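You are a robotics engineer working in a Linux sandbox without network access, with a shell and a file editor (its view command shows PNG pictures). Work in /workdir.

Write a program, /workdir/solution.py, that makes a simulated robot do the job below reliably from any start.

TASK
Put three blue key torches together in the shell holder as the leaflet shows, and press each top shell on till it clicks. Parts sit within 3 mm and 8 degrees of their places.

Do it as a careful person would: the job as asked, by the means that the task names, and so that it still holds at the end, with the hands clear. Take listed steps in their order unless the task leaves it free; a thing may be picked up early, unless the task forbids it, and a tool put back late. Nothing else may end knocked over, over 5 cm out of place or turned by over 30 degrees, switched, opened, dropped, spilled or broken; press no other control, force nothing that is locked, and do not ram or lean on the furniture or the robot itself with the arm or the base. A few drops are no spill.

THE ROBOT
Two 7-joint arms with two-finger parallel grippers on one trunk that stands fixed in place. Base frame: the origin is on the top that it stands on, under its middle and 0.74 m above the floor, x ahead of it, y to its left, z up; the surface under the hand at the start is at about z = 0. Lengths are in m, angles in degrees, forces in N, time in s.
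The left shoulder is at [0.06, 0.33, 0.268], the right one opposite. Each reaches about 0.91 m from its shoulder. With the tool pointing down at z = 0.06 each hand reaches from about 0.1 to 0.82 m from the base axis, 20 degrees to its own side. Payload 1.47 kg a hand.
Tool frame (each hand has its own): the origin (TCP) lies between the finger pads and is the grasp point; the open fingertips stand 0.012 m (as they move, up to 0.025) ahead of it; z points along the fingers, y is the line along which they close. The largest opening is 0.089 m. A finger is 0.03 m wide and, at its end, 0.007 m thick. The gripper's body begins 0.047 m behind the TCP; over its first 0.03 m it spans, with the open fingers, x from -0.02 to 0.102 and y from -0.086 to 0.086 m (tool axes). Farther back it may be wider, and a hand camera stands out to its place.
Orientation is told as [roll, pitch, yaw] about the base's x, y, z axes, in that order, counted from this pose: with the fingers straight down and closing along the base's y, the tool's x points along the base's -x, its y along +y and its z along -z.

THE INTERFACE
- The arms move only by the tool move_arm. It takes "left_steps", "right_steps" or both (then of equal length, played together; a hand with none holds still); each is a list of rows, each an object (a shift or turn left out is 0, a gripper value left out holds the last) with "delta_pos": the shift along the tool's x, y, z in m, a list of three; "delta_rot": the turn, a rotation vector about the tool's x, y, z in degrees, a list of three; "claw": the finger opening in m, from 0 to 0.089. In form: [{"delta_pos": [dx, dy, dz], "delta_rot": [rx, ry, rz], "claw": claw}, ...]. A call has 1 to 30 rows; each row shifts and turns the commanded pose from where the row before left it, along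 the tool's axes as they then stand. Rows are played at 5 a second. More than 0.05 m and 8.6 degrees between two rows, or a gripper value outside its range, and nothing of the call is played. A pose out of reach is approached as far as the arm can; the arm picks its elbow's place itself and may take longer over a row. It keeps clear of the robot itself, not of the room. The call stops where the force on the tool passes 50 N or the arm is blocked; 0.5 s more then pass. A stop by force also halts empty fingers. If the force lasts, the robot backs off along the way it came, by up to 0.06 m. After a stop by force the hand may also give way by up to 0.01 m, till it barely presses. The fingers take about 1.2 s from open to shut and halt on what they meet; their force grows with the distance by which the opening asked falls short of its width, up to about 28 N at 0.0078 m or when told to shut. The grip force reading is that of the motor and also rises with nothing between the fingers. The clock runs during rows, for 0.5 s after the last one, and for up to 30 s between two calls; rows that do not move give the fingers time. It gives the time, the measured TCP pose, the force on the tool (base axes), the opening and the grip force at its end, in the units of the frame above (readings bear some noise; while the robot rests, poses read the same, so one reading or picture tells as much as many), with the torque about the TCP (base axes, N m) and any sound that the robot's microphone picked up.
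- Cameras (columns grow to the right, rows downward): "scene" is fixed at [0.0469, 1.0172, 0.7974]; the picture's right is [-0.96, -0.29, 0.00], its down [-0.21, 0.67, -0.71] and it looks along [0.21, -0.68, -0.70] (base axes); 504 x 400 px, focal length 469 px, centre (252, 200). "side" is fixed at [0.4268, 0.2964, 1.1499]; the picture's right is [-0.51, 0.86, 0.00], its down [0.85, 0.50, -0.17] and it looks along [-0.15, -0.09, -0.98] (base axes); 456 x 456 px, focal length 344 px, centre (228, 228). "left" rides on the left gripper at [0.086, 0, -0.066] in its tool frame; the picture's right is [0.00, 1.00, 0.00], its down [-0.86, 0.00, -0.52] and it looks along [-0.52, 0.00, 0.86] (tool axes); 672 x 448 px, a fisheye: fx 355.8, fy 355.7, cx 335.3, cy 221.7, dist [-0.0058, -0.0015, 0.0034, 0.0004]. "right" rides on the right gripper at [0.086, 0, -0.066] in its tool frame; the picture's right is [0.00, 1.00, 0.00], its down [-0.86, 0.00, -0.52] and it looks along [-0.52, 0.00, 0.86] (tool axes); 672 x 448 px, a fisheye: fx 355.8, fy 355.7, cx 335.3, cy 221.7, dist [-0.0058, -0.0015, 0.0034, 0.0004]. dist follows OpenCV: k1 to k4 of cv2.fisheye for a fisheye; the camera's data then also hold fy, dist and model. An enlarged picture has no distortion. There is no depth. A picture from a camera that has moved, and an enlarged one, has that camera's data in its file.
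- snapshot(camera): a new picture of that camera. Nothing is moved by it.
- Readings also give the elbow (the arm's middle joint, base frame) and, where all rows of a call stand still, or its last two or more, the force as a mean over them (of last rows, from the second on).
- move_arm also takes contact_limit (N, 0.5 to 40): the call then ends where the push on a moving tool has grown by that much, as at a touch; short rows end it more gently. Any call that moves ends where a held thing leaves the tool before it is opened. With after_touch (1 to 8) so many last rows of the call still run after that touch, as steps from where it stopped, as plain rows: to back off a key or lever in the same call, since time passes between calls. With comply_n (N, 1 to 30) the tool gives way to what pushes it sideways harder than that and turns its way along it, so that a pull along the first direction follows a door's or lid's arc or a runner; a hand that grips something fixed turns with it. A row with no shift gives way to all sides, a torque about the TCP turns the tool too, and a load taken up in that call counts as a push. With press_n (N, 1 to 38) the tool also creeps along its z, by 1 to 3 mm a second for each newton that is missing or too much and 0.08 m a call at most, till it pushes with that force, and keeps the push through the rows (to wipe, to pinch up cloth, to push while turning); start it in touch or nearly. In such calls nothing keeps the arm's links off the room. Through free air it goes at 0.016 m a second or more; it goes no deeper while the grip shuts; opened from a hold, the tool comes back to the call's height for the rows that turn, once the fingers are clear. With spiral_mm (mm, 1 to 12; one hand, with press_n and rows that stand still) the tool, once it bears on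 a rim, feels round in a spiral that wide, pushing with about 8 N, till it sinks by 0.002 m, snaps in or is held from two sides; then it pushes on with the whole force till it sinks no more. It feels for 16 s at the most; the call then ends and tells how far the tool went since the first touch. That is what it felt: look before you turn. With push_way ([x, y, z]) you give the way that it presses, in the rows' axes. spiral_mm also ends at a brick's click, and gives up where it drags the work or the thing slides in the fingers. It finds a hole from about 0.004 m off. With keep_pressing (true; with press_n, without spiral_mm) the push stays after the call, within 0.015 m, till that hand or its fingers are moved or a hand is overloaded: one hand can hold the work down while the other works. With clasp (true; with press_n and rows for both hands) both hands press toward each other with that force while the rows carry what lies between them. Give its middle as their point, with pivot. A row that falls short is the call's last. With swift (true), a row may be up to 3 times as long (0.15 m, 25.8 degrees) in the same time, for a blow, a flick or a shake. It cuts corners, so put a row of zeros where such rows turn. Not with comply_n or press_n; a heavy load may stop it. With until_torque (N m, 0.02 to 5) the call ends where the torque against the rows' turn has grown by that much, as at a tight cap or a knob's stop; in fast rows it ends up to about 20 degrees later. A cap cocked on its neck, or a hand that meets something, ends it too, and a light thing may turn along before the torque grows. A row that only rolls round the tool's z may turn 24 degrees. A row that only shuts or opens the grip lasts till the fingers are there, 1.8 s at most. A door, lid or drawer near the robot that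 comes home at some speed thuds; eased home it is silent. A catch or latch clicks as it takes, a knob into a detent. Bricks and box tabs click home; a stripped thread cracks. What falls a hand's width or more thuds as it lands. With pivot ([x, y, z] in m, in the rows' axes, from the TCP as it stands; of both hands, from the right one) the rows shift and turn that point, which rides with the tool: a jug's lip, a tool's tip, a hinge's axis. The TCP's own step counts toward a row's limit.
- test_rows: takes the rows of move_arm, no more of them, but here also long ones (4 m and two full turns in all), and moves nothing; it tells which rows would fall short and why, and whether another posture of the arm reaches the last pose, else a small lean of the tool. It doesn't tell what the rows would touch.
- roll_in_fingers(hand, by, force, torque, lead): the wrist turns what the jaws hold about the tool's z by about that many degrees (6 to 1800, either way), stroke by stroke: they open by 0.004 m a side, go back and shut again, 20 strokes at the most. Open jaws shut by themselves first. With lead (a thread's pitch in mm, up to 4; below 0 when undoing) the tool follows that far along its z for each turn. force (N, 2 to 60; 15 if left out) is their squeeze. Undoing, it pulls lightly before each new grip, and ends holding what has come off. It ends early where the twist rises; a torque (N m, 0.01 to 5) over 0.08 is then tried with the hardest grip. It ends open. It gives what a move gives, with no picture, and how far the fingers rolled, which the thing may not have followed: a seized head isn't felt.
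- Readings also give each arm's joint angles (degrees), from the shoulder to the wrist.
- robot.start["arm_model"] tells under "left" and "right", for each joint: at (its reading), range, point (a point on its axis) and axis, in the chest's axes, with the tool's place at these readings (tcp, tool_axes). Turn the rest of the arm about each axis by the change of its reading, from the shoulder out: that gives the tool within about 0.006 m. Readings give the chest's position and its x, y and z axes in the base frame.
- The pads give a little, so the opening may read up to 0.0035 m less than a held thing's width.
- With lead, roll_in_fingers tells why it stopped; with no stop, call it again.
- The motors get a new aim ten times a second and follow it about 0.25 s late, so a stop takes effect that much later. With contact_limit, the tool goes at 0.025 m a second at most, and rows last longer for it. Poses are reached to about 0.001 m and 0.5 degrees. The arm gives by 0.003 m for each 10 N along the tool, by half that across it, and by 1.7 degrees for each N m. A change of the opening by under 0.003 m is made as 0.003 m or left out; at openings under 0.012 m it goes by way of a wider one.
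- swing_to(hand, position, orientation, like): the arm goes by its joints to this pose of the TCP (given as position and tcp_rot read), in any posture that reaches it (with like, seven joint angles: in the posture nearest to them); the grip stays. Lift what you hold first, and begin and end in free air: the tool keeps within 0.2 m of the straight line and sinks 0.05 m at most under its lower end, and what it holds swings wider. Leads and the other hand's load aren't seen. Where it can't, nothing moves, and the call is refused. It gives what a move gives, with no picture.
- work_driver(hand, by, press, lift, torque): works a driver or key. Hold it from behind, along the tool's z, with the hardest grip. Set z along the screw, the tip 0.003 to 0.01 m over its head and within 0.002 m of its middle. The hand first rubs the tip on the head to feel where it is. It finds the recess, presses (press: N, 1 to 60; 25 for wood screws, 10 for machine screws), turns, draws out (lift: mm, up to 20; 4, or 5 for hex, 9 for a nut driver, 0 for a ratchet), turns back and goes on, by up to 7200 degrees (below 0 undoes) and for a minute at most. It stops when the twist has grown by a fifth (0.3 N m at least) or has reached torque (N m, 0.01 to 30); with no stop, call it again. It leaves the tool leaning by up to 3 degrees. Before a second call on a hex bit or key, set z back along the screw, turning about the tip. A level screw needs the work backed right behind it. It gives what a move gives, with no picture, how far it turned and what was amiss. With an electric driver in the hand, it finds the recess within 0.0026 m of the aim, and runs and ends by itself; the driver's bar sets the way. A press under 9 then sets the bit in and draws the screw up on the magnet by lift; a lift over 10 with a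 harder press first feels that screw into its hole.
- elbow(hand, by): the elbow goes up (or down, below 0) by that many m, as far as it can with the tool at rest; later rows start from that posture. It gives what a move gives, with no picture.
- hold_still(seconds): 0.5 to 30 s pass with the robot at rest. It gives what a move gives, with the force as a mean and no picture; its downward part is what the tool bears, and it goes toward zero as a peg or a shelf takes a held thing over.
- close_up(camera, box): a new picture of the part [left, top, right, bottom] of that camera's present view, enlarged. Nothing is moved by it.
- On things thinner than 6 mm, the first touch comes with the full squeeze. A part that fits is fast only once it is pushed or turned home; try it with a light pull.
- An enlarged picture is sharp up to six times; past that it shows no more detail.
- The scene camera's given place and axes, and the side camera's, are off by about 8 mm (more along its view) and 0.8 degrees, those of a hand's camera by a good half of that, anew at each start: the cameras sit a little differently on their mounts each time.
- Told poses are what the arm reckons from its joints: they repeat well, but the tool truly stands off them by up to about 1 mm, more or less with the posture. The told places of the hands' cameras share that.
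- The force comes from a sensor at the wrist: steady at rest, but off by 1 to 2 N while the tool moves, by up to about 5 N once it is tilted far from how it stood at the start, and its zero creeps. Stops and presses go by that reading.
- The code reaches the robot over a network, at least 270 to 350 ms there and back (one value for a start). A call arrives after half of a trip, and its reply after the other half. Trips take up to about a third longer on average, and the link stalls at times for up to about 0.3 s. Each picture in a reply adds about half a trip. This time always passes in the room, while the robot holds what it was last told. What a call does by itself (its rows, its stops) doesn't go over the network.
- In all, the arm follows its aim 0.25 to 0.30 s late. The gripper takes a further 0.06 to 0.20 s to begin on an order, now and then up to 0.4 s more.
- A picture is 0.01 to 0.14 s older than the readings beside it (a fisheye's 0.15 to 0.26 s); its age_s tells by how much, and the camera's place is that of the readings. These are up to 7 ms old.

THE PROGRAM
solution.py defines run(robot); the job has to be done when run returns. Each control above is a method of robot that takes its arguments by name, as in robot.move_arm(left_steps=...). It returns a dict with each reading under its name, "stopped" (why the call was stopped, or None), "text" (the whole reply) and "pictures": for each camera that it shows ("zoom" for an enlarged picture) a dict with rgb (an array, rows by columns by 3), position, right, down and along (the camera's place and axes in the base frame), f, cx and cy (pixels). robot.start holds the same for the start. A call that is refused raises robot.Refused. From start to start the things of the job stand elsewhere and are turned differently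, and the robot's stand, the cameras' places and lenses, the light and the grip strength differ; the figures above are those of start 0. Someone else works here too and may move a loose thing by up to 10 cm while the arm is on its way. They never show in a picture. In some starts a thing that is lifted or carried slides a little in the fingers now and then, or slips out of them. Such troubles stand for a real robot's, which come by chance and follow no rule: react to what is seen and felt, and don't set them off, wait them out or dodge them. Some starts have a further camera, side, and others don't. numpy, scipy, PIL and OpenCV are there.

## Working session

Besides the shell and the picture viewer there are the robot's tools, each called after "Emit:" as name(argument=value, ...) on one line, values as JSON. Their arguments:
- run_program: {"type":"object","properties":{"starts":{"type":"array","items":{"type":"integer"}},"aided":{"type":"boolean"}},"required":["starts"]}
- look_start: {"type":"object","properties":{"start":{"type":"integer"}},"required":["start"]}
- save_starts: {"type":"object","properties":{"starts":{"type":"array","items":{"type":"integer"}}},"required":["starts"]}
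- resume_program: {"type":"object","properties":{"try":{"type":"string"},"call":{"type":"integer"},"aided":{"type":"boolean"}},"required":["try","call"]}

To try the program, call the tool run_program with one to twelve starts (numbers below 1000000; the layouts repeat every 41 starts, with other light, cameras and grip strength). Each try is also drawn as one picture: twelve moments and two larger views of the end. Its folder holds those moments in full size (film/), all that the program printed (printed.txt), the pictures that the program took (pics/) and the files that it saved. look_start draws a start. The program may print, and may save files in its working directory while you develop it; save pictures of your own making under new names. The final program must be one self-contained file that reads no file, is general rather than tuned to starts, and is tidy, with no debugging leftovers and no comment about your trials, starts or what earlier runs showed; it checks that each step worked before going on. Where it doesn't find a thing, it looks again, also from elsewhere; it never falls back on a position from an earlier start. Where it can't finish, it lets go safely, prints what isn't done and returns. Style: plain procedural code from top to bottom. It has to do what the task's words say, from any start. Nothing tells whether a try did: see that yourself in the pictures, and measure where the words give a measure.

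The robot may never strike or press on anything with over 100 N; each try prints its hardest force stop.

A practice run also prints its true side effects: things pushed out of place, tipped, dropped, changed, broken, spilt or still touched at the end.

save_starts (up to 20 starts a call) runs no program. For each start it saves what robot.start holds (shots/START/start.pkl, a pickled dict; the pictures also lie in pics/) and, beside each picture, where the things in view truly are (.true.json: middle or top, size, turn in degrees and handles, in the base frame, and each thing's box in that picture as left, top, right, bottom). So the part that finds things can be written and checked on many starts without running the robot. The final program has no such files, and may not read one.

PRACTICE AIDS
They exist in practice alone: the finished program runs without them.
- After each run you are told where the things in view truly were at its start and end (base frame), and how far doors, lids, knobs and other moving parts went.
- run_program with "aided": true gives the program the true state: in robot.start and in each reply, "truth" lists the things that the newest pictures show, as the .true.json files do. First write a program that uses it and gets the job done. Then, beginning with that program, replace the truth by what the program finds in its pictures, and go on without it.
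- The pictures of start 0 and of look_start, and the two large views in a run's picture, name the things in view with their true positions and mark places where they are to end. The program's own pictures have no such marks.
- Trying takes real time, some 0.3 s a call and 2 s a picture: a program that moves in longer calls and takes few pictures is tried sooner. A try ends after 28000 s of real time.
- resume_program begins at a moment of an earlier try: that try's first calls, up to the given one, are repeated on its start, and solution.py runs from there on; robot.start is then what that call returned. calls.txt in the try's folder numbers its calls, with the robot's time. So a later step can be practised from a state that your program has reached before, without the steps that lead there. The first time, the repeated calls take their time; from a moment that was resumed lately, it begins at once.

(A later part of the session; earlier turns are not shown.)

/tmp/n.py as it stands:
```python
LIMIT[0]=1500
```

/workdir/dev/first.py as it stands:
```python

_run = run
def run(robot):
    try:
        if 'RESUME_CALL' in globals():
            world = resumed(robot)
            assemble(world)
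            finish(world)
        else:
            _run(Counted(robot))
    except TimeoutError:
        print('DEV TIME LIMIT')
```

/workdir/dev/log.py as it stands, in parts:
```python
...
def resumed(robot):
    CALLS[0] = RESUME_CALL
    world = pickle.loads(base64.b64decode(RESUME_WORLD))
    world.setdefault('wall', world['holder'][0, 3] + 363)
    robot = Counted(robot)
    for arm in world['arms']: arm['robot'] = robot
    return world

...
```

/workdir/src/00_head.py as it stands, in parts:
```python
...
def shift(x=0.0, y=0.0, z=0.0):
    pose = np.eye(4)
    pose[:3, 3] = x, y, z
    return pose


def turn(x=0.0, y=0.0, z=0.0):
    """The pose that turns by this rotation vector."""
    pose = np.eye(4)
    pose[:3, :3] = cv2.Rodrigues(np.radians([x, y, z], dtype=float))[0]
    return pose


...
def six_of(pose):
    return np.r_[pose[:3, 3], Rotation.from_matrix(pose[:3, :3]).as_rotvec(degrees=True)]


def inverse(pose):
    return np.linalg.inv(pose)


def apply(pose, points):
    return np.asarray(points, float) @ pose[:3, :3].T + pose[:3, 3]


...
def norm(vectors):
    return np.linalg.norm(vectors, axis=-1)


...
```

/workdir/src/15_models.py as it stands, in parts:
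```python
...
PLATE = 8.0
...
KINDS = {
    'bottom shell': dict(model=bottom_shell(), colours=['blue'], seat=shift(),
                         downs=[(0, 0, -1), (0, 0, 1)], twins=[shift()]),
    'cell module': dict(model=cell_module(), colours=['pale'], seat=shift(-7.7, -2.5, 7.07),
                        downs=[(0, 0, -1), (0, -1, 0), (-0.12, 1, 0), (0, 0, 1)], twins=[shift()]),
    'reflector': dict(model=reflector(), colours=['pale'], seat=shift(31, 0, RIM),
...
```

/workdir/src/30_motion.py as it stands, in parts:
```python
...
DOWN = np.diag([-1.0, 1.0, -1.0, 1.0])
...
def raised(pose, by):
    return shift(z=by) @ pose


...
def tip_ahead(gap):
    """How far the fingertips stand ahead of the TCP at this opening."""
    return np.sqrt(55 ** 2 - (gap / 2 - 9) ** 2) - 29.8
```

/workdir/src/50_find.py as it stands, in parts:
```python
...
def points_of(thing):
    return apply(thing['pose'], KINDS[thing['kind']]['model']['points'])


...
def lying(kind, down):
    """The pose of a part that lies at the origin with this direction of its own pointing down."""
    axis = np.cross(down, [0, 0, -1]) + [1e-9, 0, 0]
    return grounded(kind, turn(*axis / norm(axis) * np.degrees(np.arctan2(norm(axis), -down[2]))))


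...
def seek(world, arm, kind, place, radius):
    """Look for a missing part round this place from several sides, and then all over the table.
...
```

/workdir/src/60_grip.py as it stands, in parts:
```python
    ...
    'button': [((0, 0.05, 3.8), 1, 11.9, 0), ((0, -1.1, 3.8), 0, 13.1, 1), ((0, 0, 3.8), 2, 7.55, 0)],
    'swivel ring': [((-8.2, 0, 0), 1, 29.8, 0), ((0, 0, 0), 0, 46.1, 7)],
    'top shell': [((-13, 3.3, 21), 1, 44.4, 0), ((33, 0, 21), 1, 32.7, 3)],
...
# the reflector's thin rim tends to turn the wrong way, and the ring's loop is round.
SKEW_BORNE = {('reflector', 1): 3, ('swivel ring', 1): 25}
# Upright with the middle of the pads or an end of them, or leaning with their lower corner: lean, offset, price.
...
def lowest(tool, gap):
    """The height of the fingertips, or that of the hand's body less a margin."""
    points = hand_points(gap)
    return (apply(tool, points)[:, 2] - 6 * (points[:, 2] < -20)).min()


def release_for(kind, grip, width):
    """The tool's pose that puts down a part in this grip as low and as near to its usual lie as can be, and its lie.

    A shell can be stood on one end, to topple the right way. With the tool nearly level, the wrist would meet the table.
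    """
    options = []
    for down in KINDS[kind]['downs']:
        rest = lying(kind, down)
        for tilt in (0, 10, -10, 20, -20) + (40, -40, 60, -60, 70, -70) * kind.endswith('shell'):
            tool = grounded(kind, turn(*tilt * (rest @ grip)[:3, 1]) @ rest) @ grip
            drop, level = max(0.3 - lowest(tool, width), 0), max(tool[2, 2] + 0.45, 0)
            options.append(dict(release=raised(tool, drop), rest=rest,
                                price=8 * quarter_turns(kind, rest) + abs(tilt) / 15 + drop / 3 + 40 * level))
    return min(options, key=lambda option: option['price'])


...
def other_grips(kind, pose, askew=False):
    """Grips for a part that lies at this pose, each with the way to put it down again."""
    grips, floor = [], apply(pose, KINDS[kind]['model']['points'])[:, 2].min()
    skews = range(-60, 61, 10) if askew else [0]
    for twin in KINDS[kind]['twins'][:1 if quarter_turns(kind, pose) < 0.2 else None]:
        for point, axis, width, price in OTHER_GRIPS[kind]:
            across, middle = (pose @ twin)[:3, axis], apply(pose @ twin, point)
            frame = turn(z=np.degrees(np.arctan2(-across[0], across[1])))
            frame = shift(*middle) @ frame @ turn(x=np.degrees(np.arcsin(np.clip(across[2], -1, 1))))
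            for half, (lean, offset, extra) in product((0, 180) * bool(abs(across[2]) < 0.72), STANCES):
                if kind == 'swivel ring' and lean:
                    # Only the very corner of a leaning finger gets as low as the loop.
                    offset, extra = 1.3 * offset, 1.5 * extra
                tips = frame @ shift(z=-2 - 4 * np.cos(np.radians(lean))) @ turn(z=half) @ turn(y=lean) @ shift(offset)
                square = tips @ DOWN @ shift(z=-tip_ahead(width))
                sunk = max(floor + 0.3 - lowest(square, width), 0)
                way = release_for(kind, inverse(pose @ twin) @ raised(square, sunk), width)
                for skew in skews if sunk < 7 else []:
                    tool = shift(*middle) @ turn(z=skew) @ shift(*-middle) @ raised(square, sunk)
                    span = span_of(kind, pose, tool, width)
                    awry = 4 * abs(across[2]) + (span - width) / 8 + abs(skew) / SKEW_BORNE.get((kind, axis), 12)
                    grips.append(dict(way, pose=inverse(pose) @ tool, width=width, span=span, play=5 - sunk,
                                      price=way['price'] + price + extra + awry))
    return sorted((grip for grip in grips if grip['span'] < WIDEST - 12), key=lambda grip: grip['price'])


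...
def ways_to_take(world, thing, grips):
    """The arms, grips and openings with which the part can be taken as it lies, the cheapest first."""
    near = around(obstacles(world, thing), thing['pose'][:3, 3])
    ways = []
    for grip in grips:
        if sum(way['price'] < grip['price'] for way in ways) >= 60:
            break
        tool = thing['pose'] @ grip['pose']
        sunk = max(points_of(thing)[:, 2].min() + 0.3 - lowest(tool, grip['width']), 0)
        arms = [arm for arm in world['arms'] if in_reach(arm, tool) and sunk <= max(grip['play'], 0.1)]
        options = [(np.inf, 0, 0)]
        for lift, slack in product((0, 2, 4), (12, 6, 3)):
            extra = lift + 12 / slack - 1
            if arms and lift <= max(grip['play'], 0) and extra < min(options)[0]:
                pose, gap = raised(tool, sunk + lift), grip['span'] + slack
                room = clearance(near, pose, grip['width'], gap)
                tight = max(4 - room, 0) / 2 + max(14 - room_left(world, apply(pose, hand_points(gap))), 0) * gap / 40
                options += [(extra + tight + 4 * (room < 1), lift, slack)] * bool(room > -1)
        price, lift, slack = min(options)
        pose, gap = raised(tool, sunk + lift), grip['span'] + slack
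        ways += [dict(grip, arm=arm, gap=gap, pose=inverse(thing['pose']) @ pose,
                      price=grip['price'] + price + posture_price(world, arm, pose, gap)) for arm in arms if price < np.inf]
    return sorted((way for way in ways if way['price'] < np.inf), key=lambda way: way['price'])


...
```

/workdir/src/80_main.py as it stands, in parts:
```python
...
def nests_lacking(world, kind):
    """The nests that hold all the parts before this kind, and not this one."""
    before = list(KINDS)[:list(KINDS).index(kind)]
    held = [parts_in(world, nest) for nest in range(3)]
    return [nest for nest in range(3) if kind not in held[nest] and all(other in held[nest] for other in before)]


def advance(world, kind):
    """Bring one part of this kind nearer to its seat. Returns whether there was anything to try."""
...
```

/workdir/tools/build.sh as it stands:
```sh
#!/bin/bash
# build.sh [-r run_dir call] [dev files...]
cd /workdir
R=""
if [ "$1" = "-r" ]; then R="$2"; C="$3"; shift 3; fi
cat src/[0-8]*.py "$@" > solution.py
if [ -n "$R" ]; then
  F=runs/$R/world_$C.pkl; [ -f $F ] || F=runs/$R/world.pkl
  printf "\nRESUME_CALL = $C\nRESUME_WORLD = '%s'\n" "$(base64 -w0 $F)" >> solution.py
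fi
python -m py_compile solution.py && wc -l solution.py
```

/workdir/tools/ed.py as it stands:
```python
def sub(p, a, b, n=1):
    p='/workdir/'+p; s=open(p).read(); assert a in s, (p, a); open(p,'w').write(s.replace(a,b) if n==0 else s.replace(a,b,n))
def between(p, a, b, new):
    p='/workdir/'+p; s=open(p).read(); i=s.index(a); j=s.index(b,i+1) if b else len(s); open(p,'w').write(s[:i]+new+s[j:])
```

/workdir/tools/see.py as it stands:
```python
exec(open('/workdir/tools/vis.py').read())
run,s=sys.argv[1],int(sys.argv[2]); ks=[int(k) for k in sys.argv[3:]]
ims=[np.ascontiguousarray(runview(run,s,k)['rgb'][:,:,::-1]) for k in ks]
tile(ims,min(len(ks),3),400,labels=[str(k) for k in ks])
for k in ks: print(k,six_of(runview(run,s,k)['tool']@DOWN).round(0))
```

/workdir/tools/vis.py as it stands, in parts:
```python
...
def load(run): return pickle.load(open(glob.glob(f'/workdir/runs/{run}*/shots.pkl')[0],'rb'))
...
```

```bash
cd /workdir; cat runs/080_start95/log.txt | grep -v "lower\|confirm\|opened" | sed 's/  */ /g; s/\[ /[/g' | cut -c1-170 | head -100
```

```text
swivel ring to 0 right price 0.0 
[0] look swivel ring right [268.67 -141.62 12.76 0.01 0.24 0.04] moved [-1.2 -1.58 0.55 -1.13 0.44 0.09] [0.65, 0.65, 0.65, 0.47]
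 gripped -0.08 28.8 [0.59 0.8 -0.26] [-0.26 0.32 0.02]
[1] held [-0.12 0.36 0.07 -0.01 -0.14 0. ] 0.75 gap 28.8
 grip off 0 -0.04 0.37
[2] nest 0 [-0.7 -1.85 0.51 -0.02 -0.1 1.03] 0.65
 left swivel ring -0.77 spare 0 nudge (0, 0)
[3] nest 0 [-0.38 -2.09 0.15 -0.06 -0.1 0.88] 0.56
 check bottom shell [-0.38 -2.11 0.14 -0.11 -0.1 0.88] 0.56 
 check button [1.08 0.65 0.01 7.22 -1.86 1.26] 0.34 BAD
 check cell module [1.08 -0.08 -1.17 0.1 -0.42 0.71] 0.61 
 check swivel ring [0.23 -0.44 -0.02 -2.6 -2.63 0.72] 0.56 
 check reflector [0.89 -0.08 -1.46 1.14 -0.41 0.23] 0.64 
[4] nest 0 [-0.68 -1.77 -0.37 -0.41 -0.15 1.05] 0.62
[5] check button [-0.33 0.21 1.47 13.67 6.72 -2.98] 0.71 BAD
 SQUARE UP button
[6] nest 0 [-0.04 -2.4 0.24 -0.37 0.2 1.05] 0.6
[7] check button [-0.52 2.31 6.17 20.49 0.68 -5. ] 0.4 BAD
 MISPLACED button
=== saved at call 747 cpu 16.16
NO WAY button
[8] [9] identify pale [424.39 107.55] [('cell', (0.25)), ('cell', (0.21)), ('cell', (0.21)), ('refl', (0.24)), ('refl', (0.22)), ('refl', (0.2)), ('swiv', (0.21)), ('swiv
[10] identify pink [393.16 102.12] [('butt', (0.35)), ('butt', (0.32)), ('butt', (0.22)), ('butt', (0.35)), ('butt', (0.34)), ('butt', (0.26)), ('butt', (0.53)), ('butt',
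[11] identify pale [349.71 110. ] [('cell', (0.19)), ('cell', (0.19)), ('cell', (0.18)), ('refl', (0.21)), ('refl', (0.2)), ('refl', (0.16)), ('swiv', (0.29)), ('swiv', (
[12] [13] identify pale [345.55 264.73] [('cell', (0.24)), ('cell', (0.24)), ('cell', (0.23)), ('refl', (0.18)), ('refl', (0.17)), ('refl', (0.14)), ('swiv', (0.17)), ('s
[14] [15] identify pink [401.87 112.25] [('butt', (0.35)), ('butt', (0.32)), ('butt', (0.22)), ('butt', (0.3)), ('butt', (0.3)), ('butt', (0.19)), ('butt', (0.31)), ('but
[16] [17] [18] identify pink [391.5 113.75] [('butt', (0.29)), ('butt', (0.27)), ('butt', (0.25)), ('butt', (0.31)), ('butt', (0.3)), ('butt', (0.21)), ('butt', (0.29)), 
[19] identify pink [354.91 107.23] [('butt', (0.29)), ('butt', (0.27)), ('butt', (0.26)), ('butt', (0.27)), ('butt', (0.27)), ('butt', (0.27)), ('butt', (0.31)), ('butt',
[20] [21] [22] [23] identify pink [361.8 107.97] [('butt', (0.26)), ('butt', (0.25)), ('butt', (0.25)), ('butt', (0.38)), ('butt', (0.38)), ('butt', (0.32)), ('butt', (0.
[24] [25] identify pink [390.55 109.79] [('butt', (0.27)), ('butt', (0.26)), ('butt', (0.26)), ('butt', (0.3)), ('butt', (0.3)), ('butt', (0.26)), ('butt', (0.25)), ('but
[26] identify pink [352.45 106.72] [('butt', (0.27)), ('butt', (0.27)), ('butt', (0.25)), ('butt', (0.26)), ('butt', (0.26)), ('butt', (0.26)), ('butt', (0.24)), ('butt',
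[27] identify pale [424.1 231.48] [('cell', (0.28)), ('cell', (0.27)), ('cell', (0.2)), ('refl', (0.23)), ('refl', (0.23)), ('refl', (0.22)), ('swiv', (0.2)), ('swiv', (0
[28] [29] identify pale [419.32 266. ] [('cell', (0.31)), ('cell', (0.3)), ('cell', (0.2)), ('refl', (0.21)), ('refl', (0.2)), ('refl', (0.17)), ('swiv', (0.23)), ('swiv'
[30] identify pale [343.4 266.1] [('cell', (0.24)), ('cell', (0.22)), ('cell', (0.21)), ('refl', (0.2)), ('refl', (0.2)), ('refl', (0.18)), ('swiv', (0.17)), ('swiv', (0.
[31] identify pale [343.3 184.64] [('cell', (0.22)), ('cell', (0.22)), ('cell', (0.2)), ('refl', (0.19)), ('refl', (0.18)), ('refl', (0.16)), ('swiv', (0.18)), ('swiv', (
[32] [33] [34] identify pale [371.15 115.76] [('cell', (0.21)), ('cell', (0.21)), ('cell', (0.17)), ('refl', (0.34)), ('refl', (0.24)), ('refl', (0.15)), ('swiv', (0.36))
[35] identify pink [392.08 103.74] [('butt', (0.37)), ('butt', (0.29)), ('butt', (0.22)), ('butt', (0.33)), ('butt', (0.33)), ('butt', (0.27)), ('butt', (0.51)), ('butt',
[36] identify pink [353.65 102.91] [('butt', (0.28)), ('butt', (0.26)), ('butt', (0.26)), ('butt', (0.24)), ('butt', (0.23)), ('butt', (0.19)), ('butt', (0.23)), ('butt',
[37] [38] [39] identify pink [404.22 171.21] [('butt', (0.31)), ('butt', (0.31)), ('butt', (0.29)), ('butt', (0.3)), ('butt', (0.25)), ('butt', (0.25)), ('butt', (0.27)),
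[40] identify pale [422.69 105.43] [('cell', (0.23)), ('cell', (0.22)), ('cell', (0.18)), ('refl', (0.23)), ('refl', (0.22)), ('refl', (0.19)), ('swiv', (0.23)), ('swiv',
[41] identify pink [407.27 89.24] [('butt', (0.31)), ('butt', (0.31)), ('butt', (0.25)), ('butt', (0.29)), ('butt', (0.28)), ('butt', (0.28)), ('butt', (0.22)), ('butt', 
[42] identify pink [388.53 102.85] [('butt', (0.3)), ('butt', (0.3)), ('butt', (0.28)), ('butt', (0.33)), ('butt', (0.33)), ('butt', (0.26)), ('butt', (0.29)), ('butt', (
[43] [44] [45] [46] identify pink [399.06 110.86] [('butt', (0.38)), ('butt', (0.34)), ('butt', (0.3)), ('butt', (0.33)), ('butt', (0.33)), ('butt', (0.19)), ('butt', (0.
 unwind right None [98.3, -34.8, -62.9, 125.5, -14.2, 43.0, -30.1] [400. 20. 330. 230. 0. 35.]
[47] [48] identify pink [388.78 112.54] [('butt', (0.28)), ('butt', (0.27)), ('butt', (0.21)), ('butt', (0.29)), ('butt', (0.28)), ('butt', (0.27)), ('butt', (0.24)), ('b
[49] identify pink [349.89 109.57] [('butt', (0.29)), ('butt', (0.26)), ('butt', (0.24)), ('butt', (0.25)), ('butt', (0.25)), ('butt', (0.25)), ('butt', (0.23)), ('butt',
[50] identify pale [424.17 233.37] [('cell', (0.21)), ('cell', (0.18)), ('cell', (0.18)), ('refl', (0.26)), ('refl', (0.22)), ('refl', (0.21)), ('swiv', (0.21)), ('swiv',
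[51] [52] identify pink [394.53 103.55] [('butt', (0.3)), ('butt', (0.29)), ('butt', (0.24)), ('butt', (0.25)), ('butt', (0.22)), ('butt', (0.22)), ('butt', (0.24)), ('bu
[53] identify pale [343.55 107.18] [('cell', (0.25)), ('cell', (0.25)), ('cell', (0.24)), ('refl', (0.21)), ('refl', (0.21)), ('refl', (0.19)), ('swiv', (0.3)), ('swiv', 
[54] [55] [56] hunt button [394.53 103.55 18. ] 20 [] False
hunt button [394.53 103.55 18. ] 20 [(-0.02), (0.14)] [405.17 97.2 10.4 -91.47 12.27 31.81]
[57] [58] identify pink [395.36 103.11] [('butt', (0.45)), ('butt', (0.35)), ('butt', (0.29)), ('butt', (0.37)), ('butt', (0.37)), ('butt', (0.27)), ('butt', (0.37)), ('b
[59] [60] [61] hunt button [395.36 103.11 18. ] 20 [] False
hunt button [395.36 103.11 18. ] 20 [] False
[62] unwind left None [64.4, -15.8, -60.4, 148.3, 22.8, 48.1, -117.8] [364.75 0.59 118.84 72.53 0. 31. ]
[63] [64] hunt button [375.1 170.25 18. ] 45 [] False
hunt button [375.1 170.25 18. ] 45 [] False
[65] [66] [67] hunt button [375.13 90.25 18. ] 45 [] False
hunt button [375.13 90.25 18. ] 45 [(0.21)] [392.13 111.3 14.14 98.16 14.95 -49.7 ]
[68] [69] [70] hunt button [375.07 250.25 18. ] 45 [] False
hunt button [375.07 250.25 18. ] 45 [] False
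[71] [72] [73] hunt button [292.83 -30.4 18. ] 45 [] False
hunt button [292.83 -30.4 18. ] 45 [] False
[74] [75] [76] hunt button [292.77 -84.72 18. ] 45 [] False
hunt button [292.77 -84.72 18. ] 45 [] False
[77] [78] [79] hunt button [292.92 -139.79 18. ] 45 [] False
hunt button [292.92 -139.79 18. ] 45 [] False
[80] [81] identify pink [393.8 103.28] [('butt', (0.35)), ('butt', (0.27)), ('butt', (0.26)), ('butt', (0.26)), ('butt', (0.24)), ('butt', (0.24)), ('butt', (0.28)), ('bu
 unwind left None [103.8, -3.2, -69.8, 140.5, -4.6, 40.9, 83.3] [403.75 -33.98 105.6 259.8 0. 0. ]
hunt button [393.8 103.28 18. ] 20 [(0.09)] [391.87 108.27 14.93 65.82 61.39 21.38]
hunt button [393.8 103.28 18. ] 20 [(0.05), (0.09), (0.3), (0.33), (0.1)] [413.01 93.25 21.18 -55.26 -83.79 51.27]
[85] [86] identify pale [375.67 113.75] [('cell', (0.2)), ('cell', (0.18)), ('cell', (0.18)), ('refl', (0.32)), ('refl', (0.28)), ('refl', (0.19)), ('swiv', (0.32)), ('sw
[87] identify pale [422.85 107.23] [('cell', (0.24)), ('cell', (0.19)), ('cell', (0.19)), ('refl', (0.25)), ('refl', (0.24)), ('refl', (0.17)), ('swiv', (0.24)), ('swiv',
[88] identify pink [391.99 101.16] [('butt', (0.36)), ('butt', (0.36)), ('butt', (0.33)), ('butt', (0.43)), ('butt', (0.37)), ('butt', (0.24)), ('butt', (0.52)), ('butt',
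[89] identify pale [347.27 108.72] [('cell', (0.19)), ('cell', (0.19)), ('cell', (0.19)), ('refl', (0.19)), ('refl', (0.18)), ('refl', (0.17)), ('swiv', (0.28)), ('swiv',
[90] identify pink [411.83 89.72] [('butt', (0.39)), ('butt', (0.32)), ('butt', (0.3)), ('butt', (0.35)), ('butt', (0.23)), ('butt', (0.23)), ('butt', (0.44)), ('butt', (
[91] [92] identify pale [345.46 264.61] [('cell', (0.24)), ('cell', (0.23)), ('cell', (0.22)), ('refl', (0.18)), ('refl', (0.16)), ('refl', (0.16)), ('swiv', (0.15)), ('s
[93] [94] identify pink [400.8 110.71] [('butt', (0.4)), ('butt', (0.31)), ('butt', (0.29)), ('butt', (0.42)), ('butt', (0.42)), ('butt', (0.2)), ('butt', (0.29)), ('butt
[95] [96] [97] identify pink [390.94 113.75] [('butt', (0.34)), ('butt', (0.28)), ('butt', (0.26)), ('butt', (0.34)), ('butt', (0.33)), ('butt', (0.2)), ('butt', (0.33)),
[98] identify pink [353.1 109.67] [('butt', (0.28)), ('butt', (0.25)), ('butt', (0.25)), ('butt', (0.29)), ('butt', (0.26)), ('butt', (0.26)), ('butt', (0.27)), ('butt', 
[99] [100] [101] [102] identify pink [360.02 109.38] [('butt', (0.28)), ('butt', (0.24)), ('butt', (0.24)), ('butt', (0.4)), ('butt', (0.31)), ('butt', (0.3)), ('butt', (
[103] [104] identify pink [388.72 111.01] [('butt', (0.34)), ('butt', (0.26)), ('butt', (0.21)), ('butt', (0.34)), ('butt', (0.33)), ('butt', (0.21)), ('butt', (0.24)), (
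[105] identify pink [350.56 109.49] [('butt', (0.28)), ('butt', (0.27)), ('butt', (0.26)), ('butt', (0.25)), ('butt', (0.25)), ('butt', (0.2)), ('butt', (0.19)), ('butt',
[106] identify pink [416.36 166.25] [('butt', (0.41)), ('butt', (0.38)), ('butt', (0.29)), ('butt', (0.48)), ('butt', (0.46)), ('butt', (0.46)), ('butt', (0.49)), ('butt'
[107] identify pale [417.65 232.15] [('cell', (0.24)), ('cell', (0.22)), ('cell', (0.2)), ('refl', (0.2)), ('refl', (0.19)), ('refl', (0.19)), ('swiv', (0.22)), ('swiv', 
[108] [109] identify pale [422.75 265.3 ] [('cell', (0.3)), ('cell', (0.29)), ('cell', (0.22)), ('refl', (0.22)), ('refl', (0.22)), ('refl', (0.2)), ('swiv', (0.2)), ('sw
[110] identify pale [343.48 183.87] [('cell', (0.21)), ('cell', (0.2)), ('cell', (0.2)), ('refl', (0.21)), ('refl', (0.2)), ('refl', (0.2)), ('swiv', (0.19)), ('swiv', (0
[111] [112] [113] identify pink [392.17 104.05] [('butt', (0.28)), ('butt', (0.26)), ('butt', (0.26)), ('butt', (0.39)), ('butt', (0.39)), ('butt', (0.25)), ('butt', (0.5
[114] identify pink [415.6 92.69] [('butt', (0.33)), ('butt', (0.32)), ('butt', (0.28)), ('butt', (0.52)), ('butt', (0.4)), ('butt', (0.35)), ('butt', (0.35)), ('butt', (
[115] [116] [117] identify pale [421.03 106.26] [('cell', (0.23)), ('cell', (0.2)), ('cell', (0.17)), ('refl', (0.25)), ('refl', (0.21)), ('refl', (0.18)), ('swiv', (0.21
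[118] identify pink [387.14 102.86] [('butt', (0.33)), ('butt', (0.26)), ('butt', (0.26)), ('butt', (0.3)), ('butt', (0.3)), ('butt', (0.23)), ('butt', (0.27)), ('butt', 
[119] [120] [121] [122] identify pink [398.96 111.24] [('butt', (0.39)), ('butt', (0.37)), ('butt', (0.3)), ('butt', (0.31)), ('butt', (0.31)), ('butt', (0.23)), ('butt',
[123] [124] identify pink [388.53 112.57] [('butt', (0.27)), ('butt', (0.26)), ('butt', (0.23)), ('butt', (0.27)), ('butt', (0.25)), ('butt', (0.25)), ('butt', (0.24)), (
[125] identify pink [350.33 107.58] [('butt', (0.27)), ('butt', (0.25)), ('butt', (0.24)), ('butt', (0.24)), ('butt', (0.24)), ('butt', (0.23)), ('butt', (0.26)), ('butt'
NO WAY button
[126] [127] identify pink [407.91 254.36] [('butt', (0.44)), ('butt', (0.43)), ('butt', (0.43)), ('butt', (0.59)), ('butt', (0.38)), ('butt', (0.38)), ('butt', (0.63)), (
[128] identify pale [417.48 106.98] [('cell', (0.26)), ('cell', (0.22)), ('cell', (0.22)), ('refl', (0.22)), ('refl', (0.22)), ('refl', (0.19)), ('swiv', (0.21)), ('swiv'
[129] identify pale [370.87 113.37] [('cell', (0.21)), ('cell', (0.19)), ('cell', (0.15)), ('refl', (0.33)), ('refl', (0.26)), ('refl', (0.2)), ('swiv', (0.31)), ('swiv',
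[130] identify pink [392.47 100.75] [('butt', (0.36)), ('butt', (0.29)), ('butt', (0.26)), ('butt', (0.36)), ('butt', (0.36)), ('butt', (0.3)), ('butt', (0.52)), ('butt',
[131] identify pink [355.17 97.35] [('butt', (0.3)), ('butt', (0.3)), ('butt', (0.23)), ('butt', (0.33)), ('butt', (0.32)), ('butt', (0.3)), ('butt', (0.34)), ('butt', (0
```

```bash
cd /workdir; cat > /tmp/t.py <<'E'

def run(robot):
    world = resumed(robot)
    seek(world, world['arms'][1], 'swivel ring', np.array([335., 90, 0]), 160)
    for k in range(4):
        kind = next(kind for kind in KINDS if nests_lacking(world, kind))
        if not advance(world, kind): break
E
echo "LIMIT[0]=600" > /tmp/n.py; tools/build.sh -r 077_start95 715 dev/log.py /tmp/n.py /tmp/t.py
```

```text
2002 solution.py
```

Emit:
resume_program(try="077_start95", call=715)

```text
start 95: the program ran to its end; ended at 1735 s after 53 calls; force stops 0; side effects: none; picture: runs/081_start95/film.png
truly, at the start (base frame, m): bottom shell middle [0.433, 0.399, 0.01], turned 65.0 degrees; cell module middle [0.494, 0.174, 0.009], turned -179.0 degrees; lamp reflector middle [0.203, 0.169, 0.012], turned -169.0 degrees; large button middle [0.3, 0.357, 0.004], turned 31.0 degrees; swivel ring middle [0.268, -0.029, 0.013], turned 0.0 degrees; bottom shell middle [0.259, 0.275, 0.01], turned -109.0 degrees; cell module middle [0.224, 0.406, 0.009], turned -108.0 degrees; lamp reflector middle [0.056, 0.06, 0.012], turned 10.0 degrees; large button middle [0.193, 0.048, 0.004], turned -114.0 degrees; swivel ring middle [0.268, -0.085, 0.013], turned 0.0 degrees; bottom shell middle [0.397, 0.581, 0.01], turned 100.0 degrees; cell module middle [0.589, 0.433, 0.009], turned 73.0 degrees; lamp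 reflector middle [0.234, 0.175, 0.012], turned -38.0 degrees; large button middle [0.167, 0.27, 0.004], turned 172.0 degrees; swivel ring middle [0.268, -0.141, 0.013], turned 0.0 degrees; top shell middle [0.22, -0.254, 0.008], turned 157.0 degrees
truly, at the end (base frame, m): bottom shell middle [0.385, 0.092, 0.018], turned 1.0 degrees; cell module middle [0.377, 0.247, 0.024], turned 1.0 degrees; lamp reflector middle [0.416, 0.089, 0.024], turned 1.0 degrees; large button middle [0.392, 0.105, 0.024], turned -39.0 degrees; swivel ring middle [0.381, 0.097, 0.031], turned -6.0 degrees; bottom shell middle [0.384, 0.252, 0.018], turned 0.0 degrees; cell module middle [0.376, 0.167, 0.024], turned 0.0 degrees; lamp reflector middle [0.415, 0.249, 0.024], turned 1.0 degrees; swivel ring middle [0.268, -0.085, 0.013], turned 0.0 degrees; bottom shell middle [0.384, 0.173, 0.018], turned 0.0 degrees; cell module middle [0.378, 0.086, 0.024], turned 1.0 degrees; lamp reflector middle [0.415, 0.17, 0.024], turned 0.0 degrees; swivel ring middle [0.268, -0.141, 0.013], turned 0.0 degrees; top shell middle [0.22, -0.254, 0.008], turned 157.0 degrees; top shell middle [0.438, -0.175, 0.008], turned -82.0 degrees; top shell middle [0.575, -0.164, 0.008], turned 118.0 degrees
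```

```bash
cd /workdir; cat runs/081_start95/log.txt | grep -v "lower\|confirm\|opened\|identify" | sed 's/  */ /g; s/\[ /[/g' | cut -c1-170 | head -70
```

```text
[0] unwind right None [-22.5, -27.8, 90.3, 122.7, -4.1, 57.4, 93.3] [467.03 77.89 206.8 78.89 0. 31. ]
hunt swivel ring [375.13 90.25 18. ] 45 [(0.39), (0.24), (0.25), (0.2), (0.36)] [370.95 92.1 38.41 -18.95 -15.92 -100.57]
hunt swivel ring [375.13 90.25 18. ] 45 [(0.48), (0.43), (0.31), (0.19), (0.25)] [380.36 97.83 35.16 -18.59 0.79 -13.76]
 asked right [448.42 75.67 63.31 128.49 20.78 46.15] 29.8 46.06 7.6 every row is in reach
swivel ring to 0 right price 7.6 relay
[5] look swivel ring right [380.21 98.35 30.44 -23.15 1.04 -12.33] moved [-0.39 1.94 -4.32 -4.54 -0.52 1.34] [0.67, 0.67, 0.67, 0.56]
 gripped -0.16 22.0 [0.45 0.92 -0.17] [-0.23 -0.41 0.04]
 GRIP FAILED
=== saved at call 738 cpu 72.2
 asked right [429.02 79.04 56.68 131.05 27.31 54.35] 29.8 47.12 10.2 every row is in reach
swivel ring to 0 right price 10.2 relay
[6] look swivel ring right [382.7 97.47 31.21 -23.5 -0.38 -5.65] moved [2.64 -0.58 0.52 -0.19 -2.74 6.21] [0.71, 0.71, 0.71, 0.58]
=== saved at call 741 cpu 75.67
 asked right [441.29 79.09 57.42 127.96 27.73 54.23] 29.8 47.27 9.68 every row is in reach
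swivel ring to 0 right price 9.68 relay
[7] look swivel ring right [382.44 97.47 31.14 -23.53 -0.35 -5.54] moved [-0.26 -0. -0.08 -0.03 -0. 0.11] [0.7, 0.69, 0.69, 0.55]
 gripped -0.36 22.0 [0.46 0.93 -0.04] [-0.83 -0.24 -0.36]
 GRIP FAILED
=== saved at call 751 cpu 79.28
 asked left [241.91 -69.87 57.35 277.06 27.77 54.22] 29.8 47.28 10.28 every row is in reach
swivel ring to 0 left price 10.28 relay
 unwind left None [149.6, -43.2, -85.2, 167.8, -112.9, 94.6, 175.3] [231.49 -78.93 84.55 286.11 27.77 54.22]
[8] look swivel ring left [381.72 97.47 31.08 -24.91 1.59 -5.5 ] moved [-0.72 -0.05 -0.06 -1.47 1.81 0.42] [0.68, 0.68, 0.68, 0.38]
 >> None ["left hand out of reach, approached as far as the arm can: row 1 (row 1: the arm would meet the robot's body; short by 0.005 m and 2.0 degrees)"]
 gripped -0.24 21.6 [-0.52 -2.73 -0.61] [-0.13 0.02 -0.14]
 GRIP FAILED
 >> None ["left hand out of reach, approached as far as the arm can: row 6 (row 6: the arm would meet the robot's body; short by 0.009 m and 0.0 degrees)"]
=== saved at call 768 cpu 83.01
```

```bash
cd /workdir; python - <<'E'
exec(open('tools/ed.py').read())
sub('src/60_grip.py',"""    skews = range(-60, 61, 10) if askew else [0]
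""","""    skews = range(-60, 61, 10) if askew else [0]
    downs = [(pose @ twin)[:3, :3] @ down / norm(down) for twin in KINDS[kind]['twins'] for down in KINDS[kind]['downs']]
    down = min(downs, key=lambda direction: direction[2])
""")
sub('src/60_grip.py',"shift(*middle) @ turn(z=skew) @ shift(*-middle) @ raised(square, sunk)","shift(*middle) @ turn(*skew * down) @ shift(*-middle) @ raised(square, sunk)")
E
cat > /tmp/a.py <<'E'
exec(open('/workdir/tools/vis.py').read())
import time
w=pickle.load(open('/workdir/runs/081_start95/world_741.pkl','rb'))
t=w['things'][-1]; print(t['kind'],six_of(t['pose']))
t0=time.time(); g=other_grips(t['kind'],t['pose'],True); print(len(g),time.time()-t0)
ways=ways_to_take(w,t,g); print(len(ways),time.time()-t0)
for way in ways[:8]: print(way['arm']['hand'],way['price'],way['width'],way['span'],way['gap'],six_of(inverse(w['holder'])@t['pose']@way['pose']@DOWN), apply(way['pose'],[[0,15,tip_ahead(30)],[0,-15,tip_ahead(30)]]).ravel())
E
python /tmp/a.py; python tools/see.py 081 95 5 6
```

```text
swivel ring [382.7   97.47  31.21 -23.5   -0.38  -5.65]
624 0.137345552444458
195 1.2695813179016113
right 8.75980222083869 29.8 35.2611762529352 47.2611762529352 [ -18.7   -71.42   52.44   58.29   -0.56 -129.31] [ 9.65 -9.49 13.14 -9.53 13.49 15.19]
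right 9.003979233394546 29.8 35.264793883311 47.264793883311 [ -16.61  -73.17   52.91   52.63    6.88 -123.09] [ 11.04  -6.51  12.99 -11.81  12.78  15.44]
left 9.905084988392517 29.8 35.35615118660282 47.35615118660282 [ -21.79  -67.08   51.01   69.63  -16.9  -140.54] [  5.44 -14.51  13.59  -4.76  13.68  14.68]
left 10.033879368126682 29.8 35.31939467633435 47.31939467633435 [ -20.44  -69.37   51.8    63.96   -8.47 -135.14] [  7.76 -12.18  13.34  -7.15  13.8   14.94]
left 10.25980222083869 29.8 35.2611762529352 47.2611762529352 [ -18.7   -71.42   52.44   58.29   -0.56 -129.31] [ 9.65 -9.49 13.14 -9.53 13.49 15.19]
left 10.503979233394546 29.8 35.264793883311 47.264793883311 [ -16.61  -73.17   52.91   52.63    6.88 -123.09] [ 11.04  -6.51  12.99 -11.81  12.78  15.44]
right 11.766556591010339 29.8 50.91399330267739 62.91399330267739 [ -14.24  -74.58   53.2    46.99   13.85 -116.52] [ 11.89  -3.33  12.9  -13.94  11.67  15.66]
right 13.134963485931298 29.8 35.24491979446409 47.24491979446409 [  0.35 -69.41  51.41  -5.48  50.22 -45.05] [ -8.12  14.92  13.86 -23.04 -11.06  15.45]
5 [ 342.  104.   84.   67.  -15. -142.]
6 [ 318.  102.   84.   79.  -16. -132.]
```

View /workdir/v/m.png

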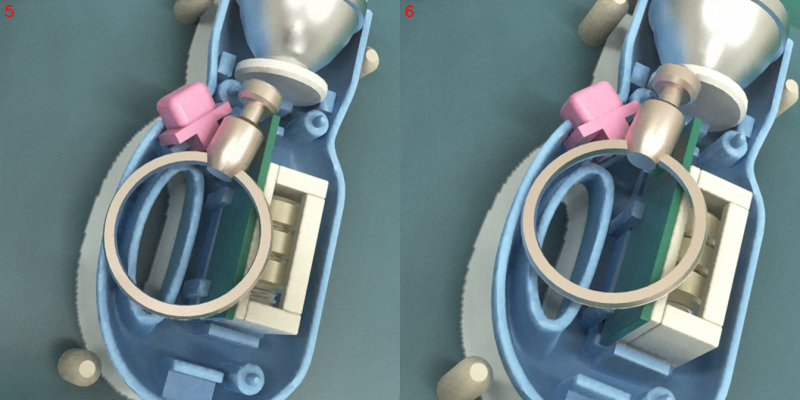

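```bash
cd /workdir; python - <<'E'
exec(open('tools/ed.py').read())
sub('src/60_grip.py',"""    grips, floor = [], apply(pose, KINDS[kind]['model']['points'])[:, 2].min()
""","""    grips, floor = [], bed_of(kind, pose)
""")
sub('src/60_grip.py',"""def release_for(""",'''def bed_of(kind, pose):
    """How low the fingers may go beside a part: as low as the part, or as the plate if the part lies on a torch."""
    return min(apply(pose, KINDS[kind]['model']['points'])[:, 2].min(), PLATE + 2)


def release_for(''')
sub('src/60_grip.py',"max(points_of(thing)[:, 2].min() + 0.3 - lowest(tool, grip['width']), 0)","max(bed_of(thing['kind'], thing['pose']) + 0.3 - lowest(tool, grip['width']), 0)")
sub('src/60_grip.py',"""                tips = frame @ shift(z=-2 - 4 * np.cos(np.radians(lean))) @""","""                depth = 2 + 4 * np.cos(np.radians(lean))
                tips = frame @ shift(z=-depth) @""")
sub('src/60_grip.py',"play=5 - sunk,","play=depth - 1 - sunk,")
sub('src/60_grip.py',"[((-8.2, 0, 0), 1, 29.8, 0), ((0, 0, 0), 0, 46.1, 7)]","[((-8.2, 0, 0), 1, 29.8, 0), ((15, 0, 0), 1, 8.5, 1), ((0, 0, 0), 0, 46.1, 7)]")
sub('src/60_grip.py',"""                if kind == 'swivel ring' and lean:""","""                if kind == 'swivel ring' and lean and width > 10:""")
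sub('src/60_grip.py',"SKEW_BORNE = {('reflector', 1): 3, ('swivel ring', 1): 25}","SKEW_BORNE = {('reflector', 27.8): 3, ('swivel ring', 29.8): 25}")
sub('src/60_grip.py',"SKEW_BORNE.get((kind, axis), 12)","SKEW_BORNE.get((kind, width), 12)")
E
cat >> /tmp/a.py <<'E'
for p in (shift(200,100)@turn(z=30),shift(480,300)@turn(z=100),shift(150,330)@turn(z=170)):
    t['pose']=p@lying('swivel ring',KINDS['swivel ring']['downs'][0]); print()
    ways=ways_to_take(w,t,other_grips(t['kind'],t['pose'],True))
    for way in ways[:4]: print(way['arm']['hand'],round(way['price'],2),way['width'],way['span'],way['gap'],six_of(way['pose']@DOWN))
E
python /tmp/a.py
```

```text
swivel ring [382.7   97.47  31.21 -23.5   -0.38  -5.65]
1716 0.26216721534729004
386 7.175436735153198
right 14.700001697085886 29.8 29.8 41.8 [ -17.59  -67.48   48.27  -26.19  -31.43 -153.63] [-12.87 -21.44   0.15 -27.79   4.54   1.74]
right 14.70000169708591 29.8 29.8 41.8 [-17.59 -67.48  48.27 -22.66  18.87  21.26] [-27.79   4.54   1.74 -12.87 -21.44   0.15]
right 14.735598091774023 29.8 29.8 41.8 [ -16.7   -68.99   48.79  -27.24  -29.48 -143.69] [ -9.38 -21.9   -0.23 -28.55   1.08   1.83]
right 14.735598091774046 29.8 29.8 41.8 [-16.7  -68.99  48.79 -22.37  20.67  31.19] [-28.55   1.08   1.83  -9.38 -21.9   -0.23]
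right 14.748750607527572 29.8 38.70695765838663 50.70695765838663 [ -15.55  -70.34   47.21  -28.06  -27.53 -133.75] [ -5.91 -20.94  -2.44 -28.77  -1.66   0.01]
right 14.781424995239876 29.8 29.8 41.8 [ -18.79  -68.82   46.15   -9.88  -27.89 -153.91] [ -9.54 -19.33  -2.97 -24.45   6.65  -1.37]
right 14.781424995239883 29.8 29.8 41.8 [-18.79 -68.82  46.15 -20.23   7.17  23.41] [-24.45   6.65  -1.37  -9.54 -19.33  -2.97]
right 14.871493822839433 29.8 29.81304332262329 41.81304332262329 [  -6.71  -63.     47.58   30.36  -31.7  -165.94] [  7.36 -14.11   3.21   2.18  15.44   3.76]

right 0.0 29.8 29.800000007330823 41.80000000733082 [-5.8   0.   22.44 -0.    6.11 -0.  ]
right 0.0 29.8 29.800000007330823 41.80000000733082 [ -5.8    0.    22.44   9.59   0.   179.74]
right 0.4 29.8 29.813043315292454 41.813043315292454 [-5.8   0.   22.44  0.53  6.09  9.99]
right 0.4 29.8 29.813043315292457 41.81304331529246 [  -5.8     0.     22.44   -9.06    0.79 -169.77]

left 2.43 8.5 8.5 20.5 [27.09  0.   19.03 -0.    6.11 -0.  ]
left 2.43 8.5 8.5 20.5 [ 27.09   0.    19.03   9.59   0.   179.74]
left 2.81 8.5 8.5 20.5 [ 22.97   0.    22.17  -9.25   0.   179.76]
left 2.81 8.5 8.5 20.5 [22.97  0.   22.17 -0.   -5.89 -0.  ]

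left 4.13 29.8 29.813043315408898 41.8130433154089 [ -8.33  -0.53  27.09   3.63 -29.82   9.44]
right 4.17 29.8 29.800000007214475 41.80000000721448 [ -8.37   0.    27.1    0.   -29.89   0.  ]
left 4.67 29.8 29.800000007214475 41.80000000721448 [ -8.37   0.    27.1    0.   -29.89   0.  ]
left 6.25 29.8 29.80044296660341 41.80044296660341 [ -8.19  -1.05  27.08   7.27 -29.59  18.88]
```

```bash
cd /workdir; cat > /tmp/t.py <<'E'

def run(robot):
    world = resumed(robot)
    for k in range(4):
        kind = next(kind for kind in KINDS if nests_lacking(world, kind))
        if not advance(world, kind): break
E
echo "LIMIT[0]=600" > /tmp/n.py; tools/build.sh -r 081_start95 741 dev/log.py /tmp/n.py /tmp/t.py
```

```text
2009 solution.py
```

Emit:
resume_program(try="081_start95", call=741)

```text
start 95: the program ran to its end; ended at 1828 s after 70 calls; force stops 0; side effects: none; picture: runs/082_start95/film.png
truly, at the start (base frame, m): bottom shell middle [0.433, 0.399, 0.01], turned 65.0 degrees; cell module middle [0.494, 0.174, 0.009], turned -179.0 degrees; lamp reflector middle [0.203, 0.169, 0.012], turned -169.0 degrees; large button middle [0.3, 0.357, 0.004], turned 31.0 degrees; swivel ring middle [0.268, -0.029, 0.013], turned 0.0 degrees; bottom shell middle [0.259, 0.275, 0.01], turned -109.0 degrees; cell module middle [0.224, 0.406, 0.009], turned -108.0 degrees; lamp reflector middle [0.056, 0.06, 0.012], turned 10.0 degrees; large button middle [0.193, 0.048, 0.004], turned -114.0 degrees; swivel ring middle [0.268, -0.085, 0.013], turned 0.0 degrees; bottom shell middle [0.397, 0.581, 0.01], turned 100.0 degrees; cell module middle [0.589, 0.433, 0.009], turned 73.0 degrees; lamp reflector middle [0.234, 0.175, 0.012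], turned -38.0 degrees; large button middle [0.167, 0.27, 0.004], turned 172.0 degrees; swivel ring middle [0.268, -0.141, 0.013], turned 0.0 degrees; top shell middle [0.22, -0.254, 0.008], turned 157.0 degrees
truly, at the end (base frame, m): bottom shell middle [0.385, 0.094, 0.018], turned 0.0 degrees; cell module middle [0.377, 0.247, 0.024], turned 1.0 degrees; lamp reflector middle [0.416, 0.091, 0.024], turned -2.0 degrees; large button middle [0.393, 0.107, 0.024], turned -39.0 degrees; swivel ring middle [0.23, 0.091, 0.003], turned -44.0 degrees; bottom shell middle [0.384, 0.252, 0.018], turned 0.0 degrees; cell module middle [0.376, 0.167, 0.024], turned 0.0 degrees; lamp reflector middle [0.415, 0.249, 0.024], turned 1.0 degrees; large button middle [0.392, 0.186, 0.024], turned -40.0 degrees; swivel ring middle [0.268, -0.085, 0.013], turned 0.0 degrees; bottom shell middle [0.384, 0.173, 0.018], turned 0.0 degrees; cell module middle [0.378, 0.089, 0.024], turned -1.0 degrees; lamp reflector middle [0.415, 0.17, 0.024], turned 0.0 degrees; large button middle [0.392, 0.266, 0.024], turned -39.0 degrees; swivel ring middle [0.324, 0.091, 0.024], turned 5.0 degrees; top shell middle [0.22, -0.254, 0.008], turned 157.0 degrees
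```

```bash
cd /workdir; cat runs/082_start95/log.txt | grep -v "lower\|confirm\|opened\|identify" | sed 's/  */ /g; s/\[ /[/g' | cut -c1-170 | head -70
```

```text
swivel ring to 0 right price 14.7 relay
[0] look swivel ring right [381.84 96.43 31.59 -23.58 -0.5 -5.58] moved [-0.74 -1.19 -0.08 -0.07 -0.14 0.05] [0.68, 0.69, 0.69, 0.31]
 gripped 0.35 22.0 [0.53 1.2 0.71] [0.06 0.65 0.85]
 GRIP FAILED
=== saved at call 750 cpu 7.35
swivel ring to 0 left price 11.54 relay
[1] look swivel ring left [392.4 102.1 30.8 -9.99 32.07 -140.91] moved [9.96 6.5 1.66 -2.5 58.4 -125.81] [0.26, 0.26, 0.28, 0.26]
hunt swivel ring [375.13 90.25 18. ] 45 [(0.5), (0.4), (0.4), (0.39), (0.23)] [373.19 106.24 25.94 -21.19 -8.76 -30.96]
=== saved at call 764 cpu 20.93
swivel ring to 0 left price 7.29 relay
[7] look swivel ring left [372.85 106.6 25.46 -20.44 -8.27 -30.8 ] moved [-0.57 0.25 -0.29 0.61 0.63 0.22] [0.76, 0.76, 0.76, 0.47]
 gripped -0.37 28.8 [1.43 0.45 -0.23] [-0.22 -0.03 -0.27]
 laid swivel ring [230.78 90.09 4.24 1.52 3.31 -45.19]
=== saved at call 779 cpu 26.91
swivel ring to 0 left price 0.0 
[8] look swivel ring left [269.1 -141.46 13.17 -0.12 0.29 -0.03] moved [-0.78 -1.41 0.95 -1.26 0.49 0.02] [0.68, 0.68, 0.68, 0.49]
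 gripped -0.1 28.8 [0.66 -0.44 -0.57] [-0.31 -0. -0.3 ]
[9] held [-0.48 -0.12 -0.06 -0.04 -0.11 0.26] 0.77 gap 28.8
 grip off 0 0.25 0.11
[10] nest 0 [-0.72 -2.81 1.18 -4.92 0.31 1.35] 0.65
 left swivel ring -1.24 spare 0 nudge (0, 0)
[11] nest 0 [-0.25 -2.36 0.53 -4.55 -0.27 1.89] 0.65
 check bottom shell [-0.22 -2.32 0.5 -4.41 -0.31 1.89] 0.65 BAD
 SQUARE UP bottom shell
[12] nest 0 [0.03 0.19 0.16 -0.08 -0.15 -0.13] 0.64
 check bottom shell [0.06 0.2 0.16 -0.07 -0.25 -0.18] 0.64 
[13] check button [-0.47 0.28 -0.54 -0.25 0.03 -0.37] 0.81 
[14] check cell module [0.72 0.5 -0.85 0.16 -0.07 -0.45] 0.86 
[15] check swivel ring [0.19 -0.84 -0.98 0.45 0.73 5.49] 0.79 
[16] check reflector [0.37 0.67 -1.07 -1.74 -0.62 -1.29] 0.79 
=== saved at call 811 cpu 39.34
```

```bash
cd /workdir; tools/build.sh dev/log.py dev/first.py
```

```text
2011 solution.py
```

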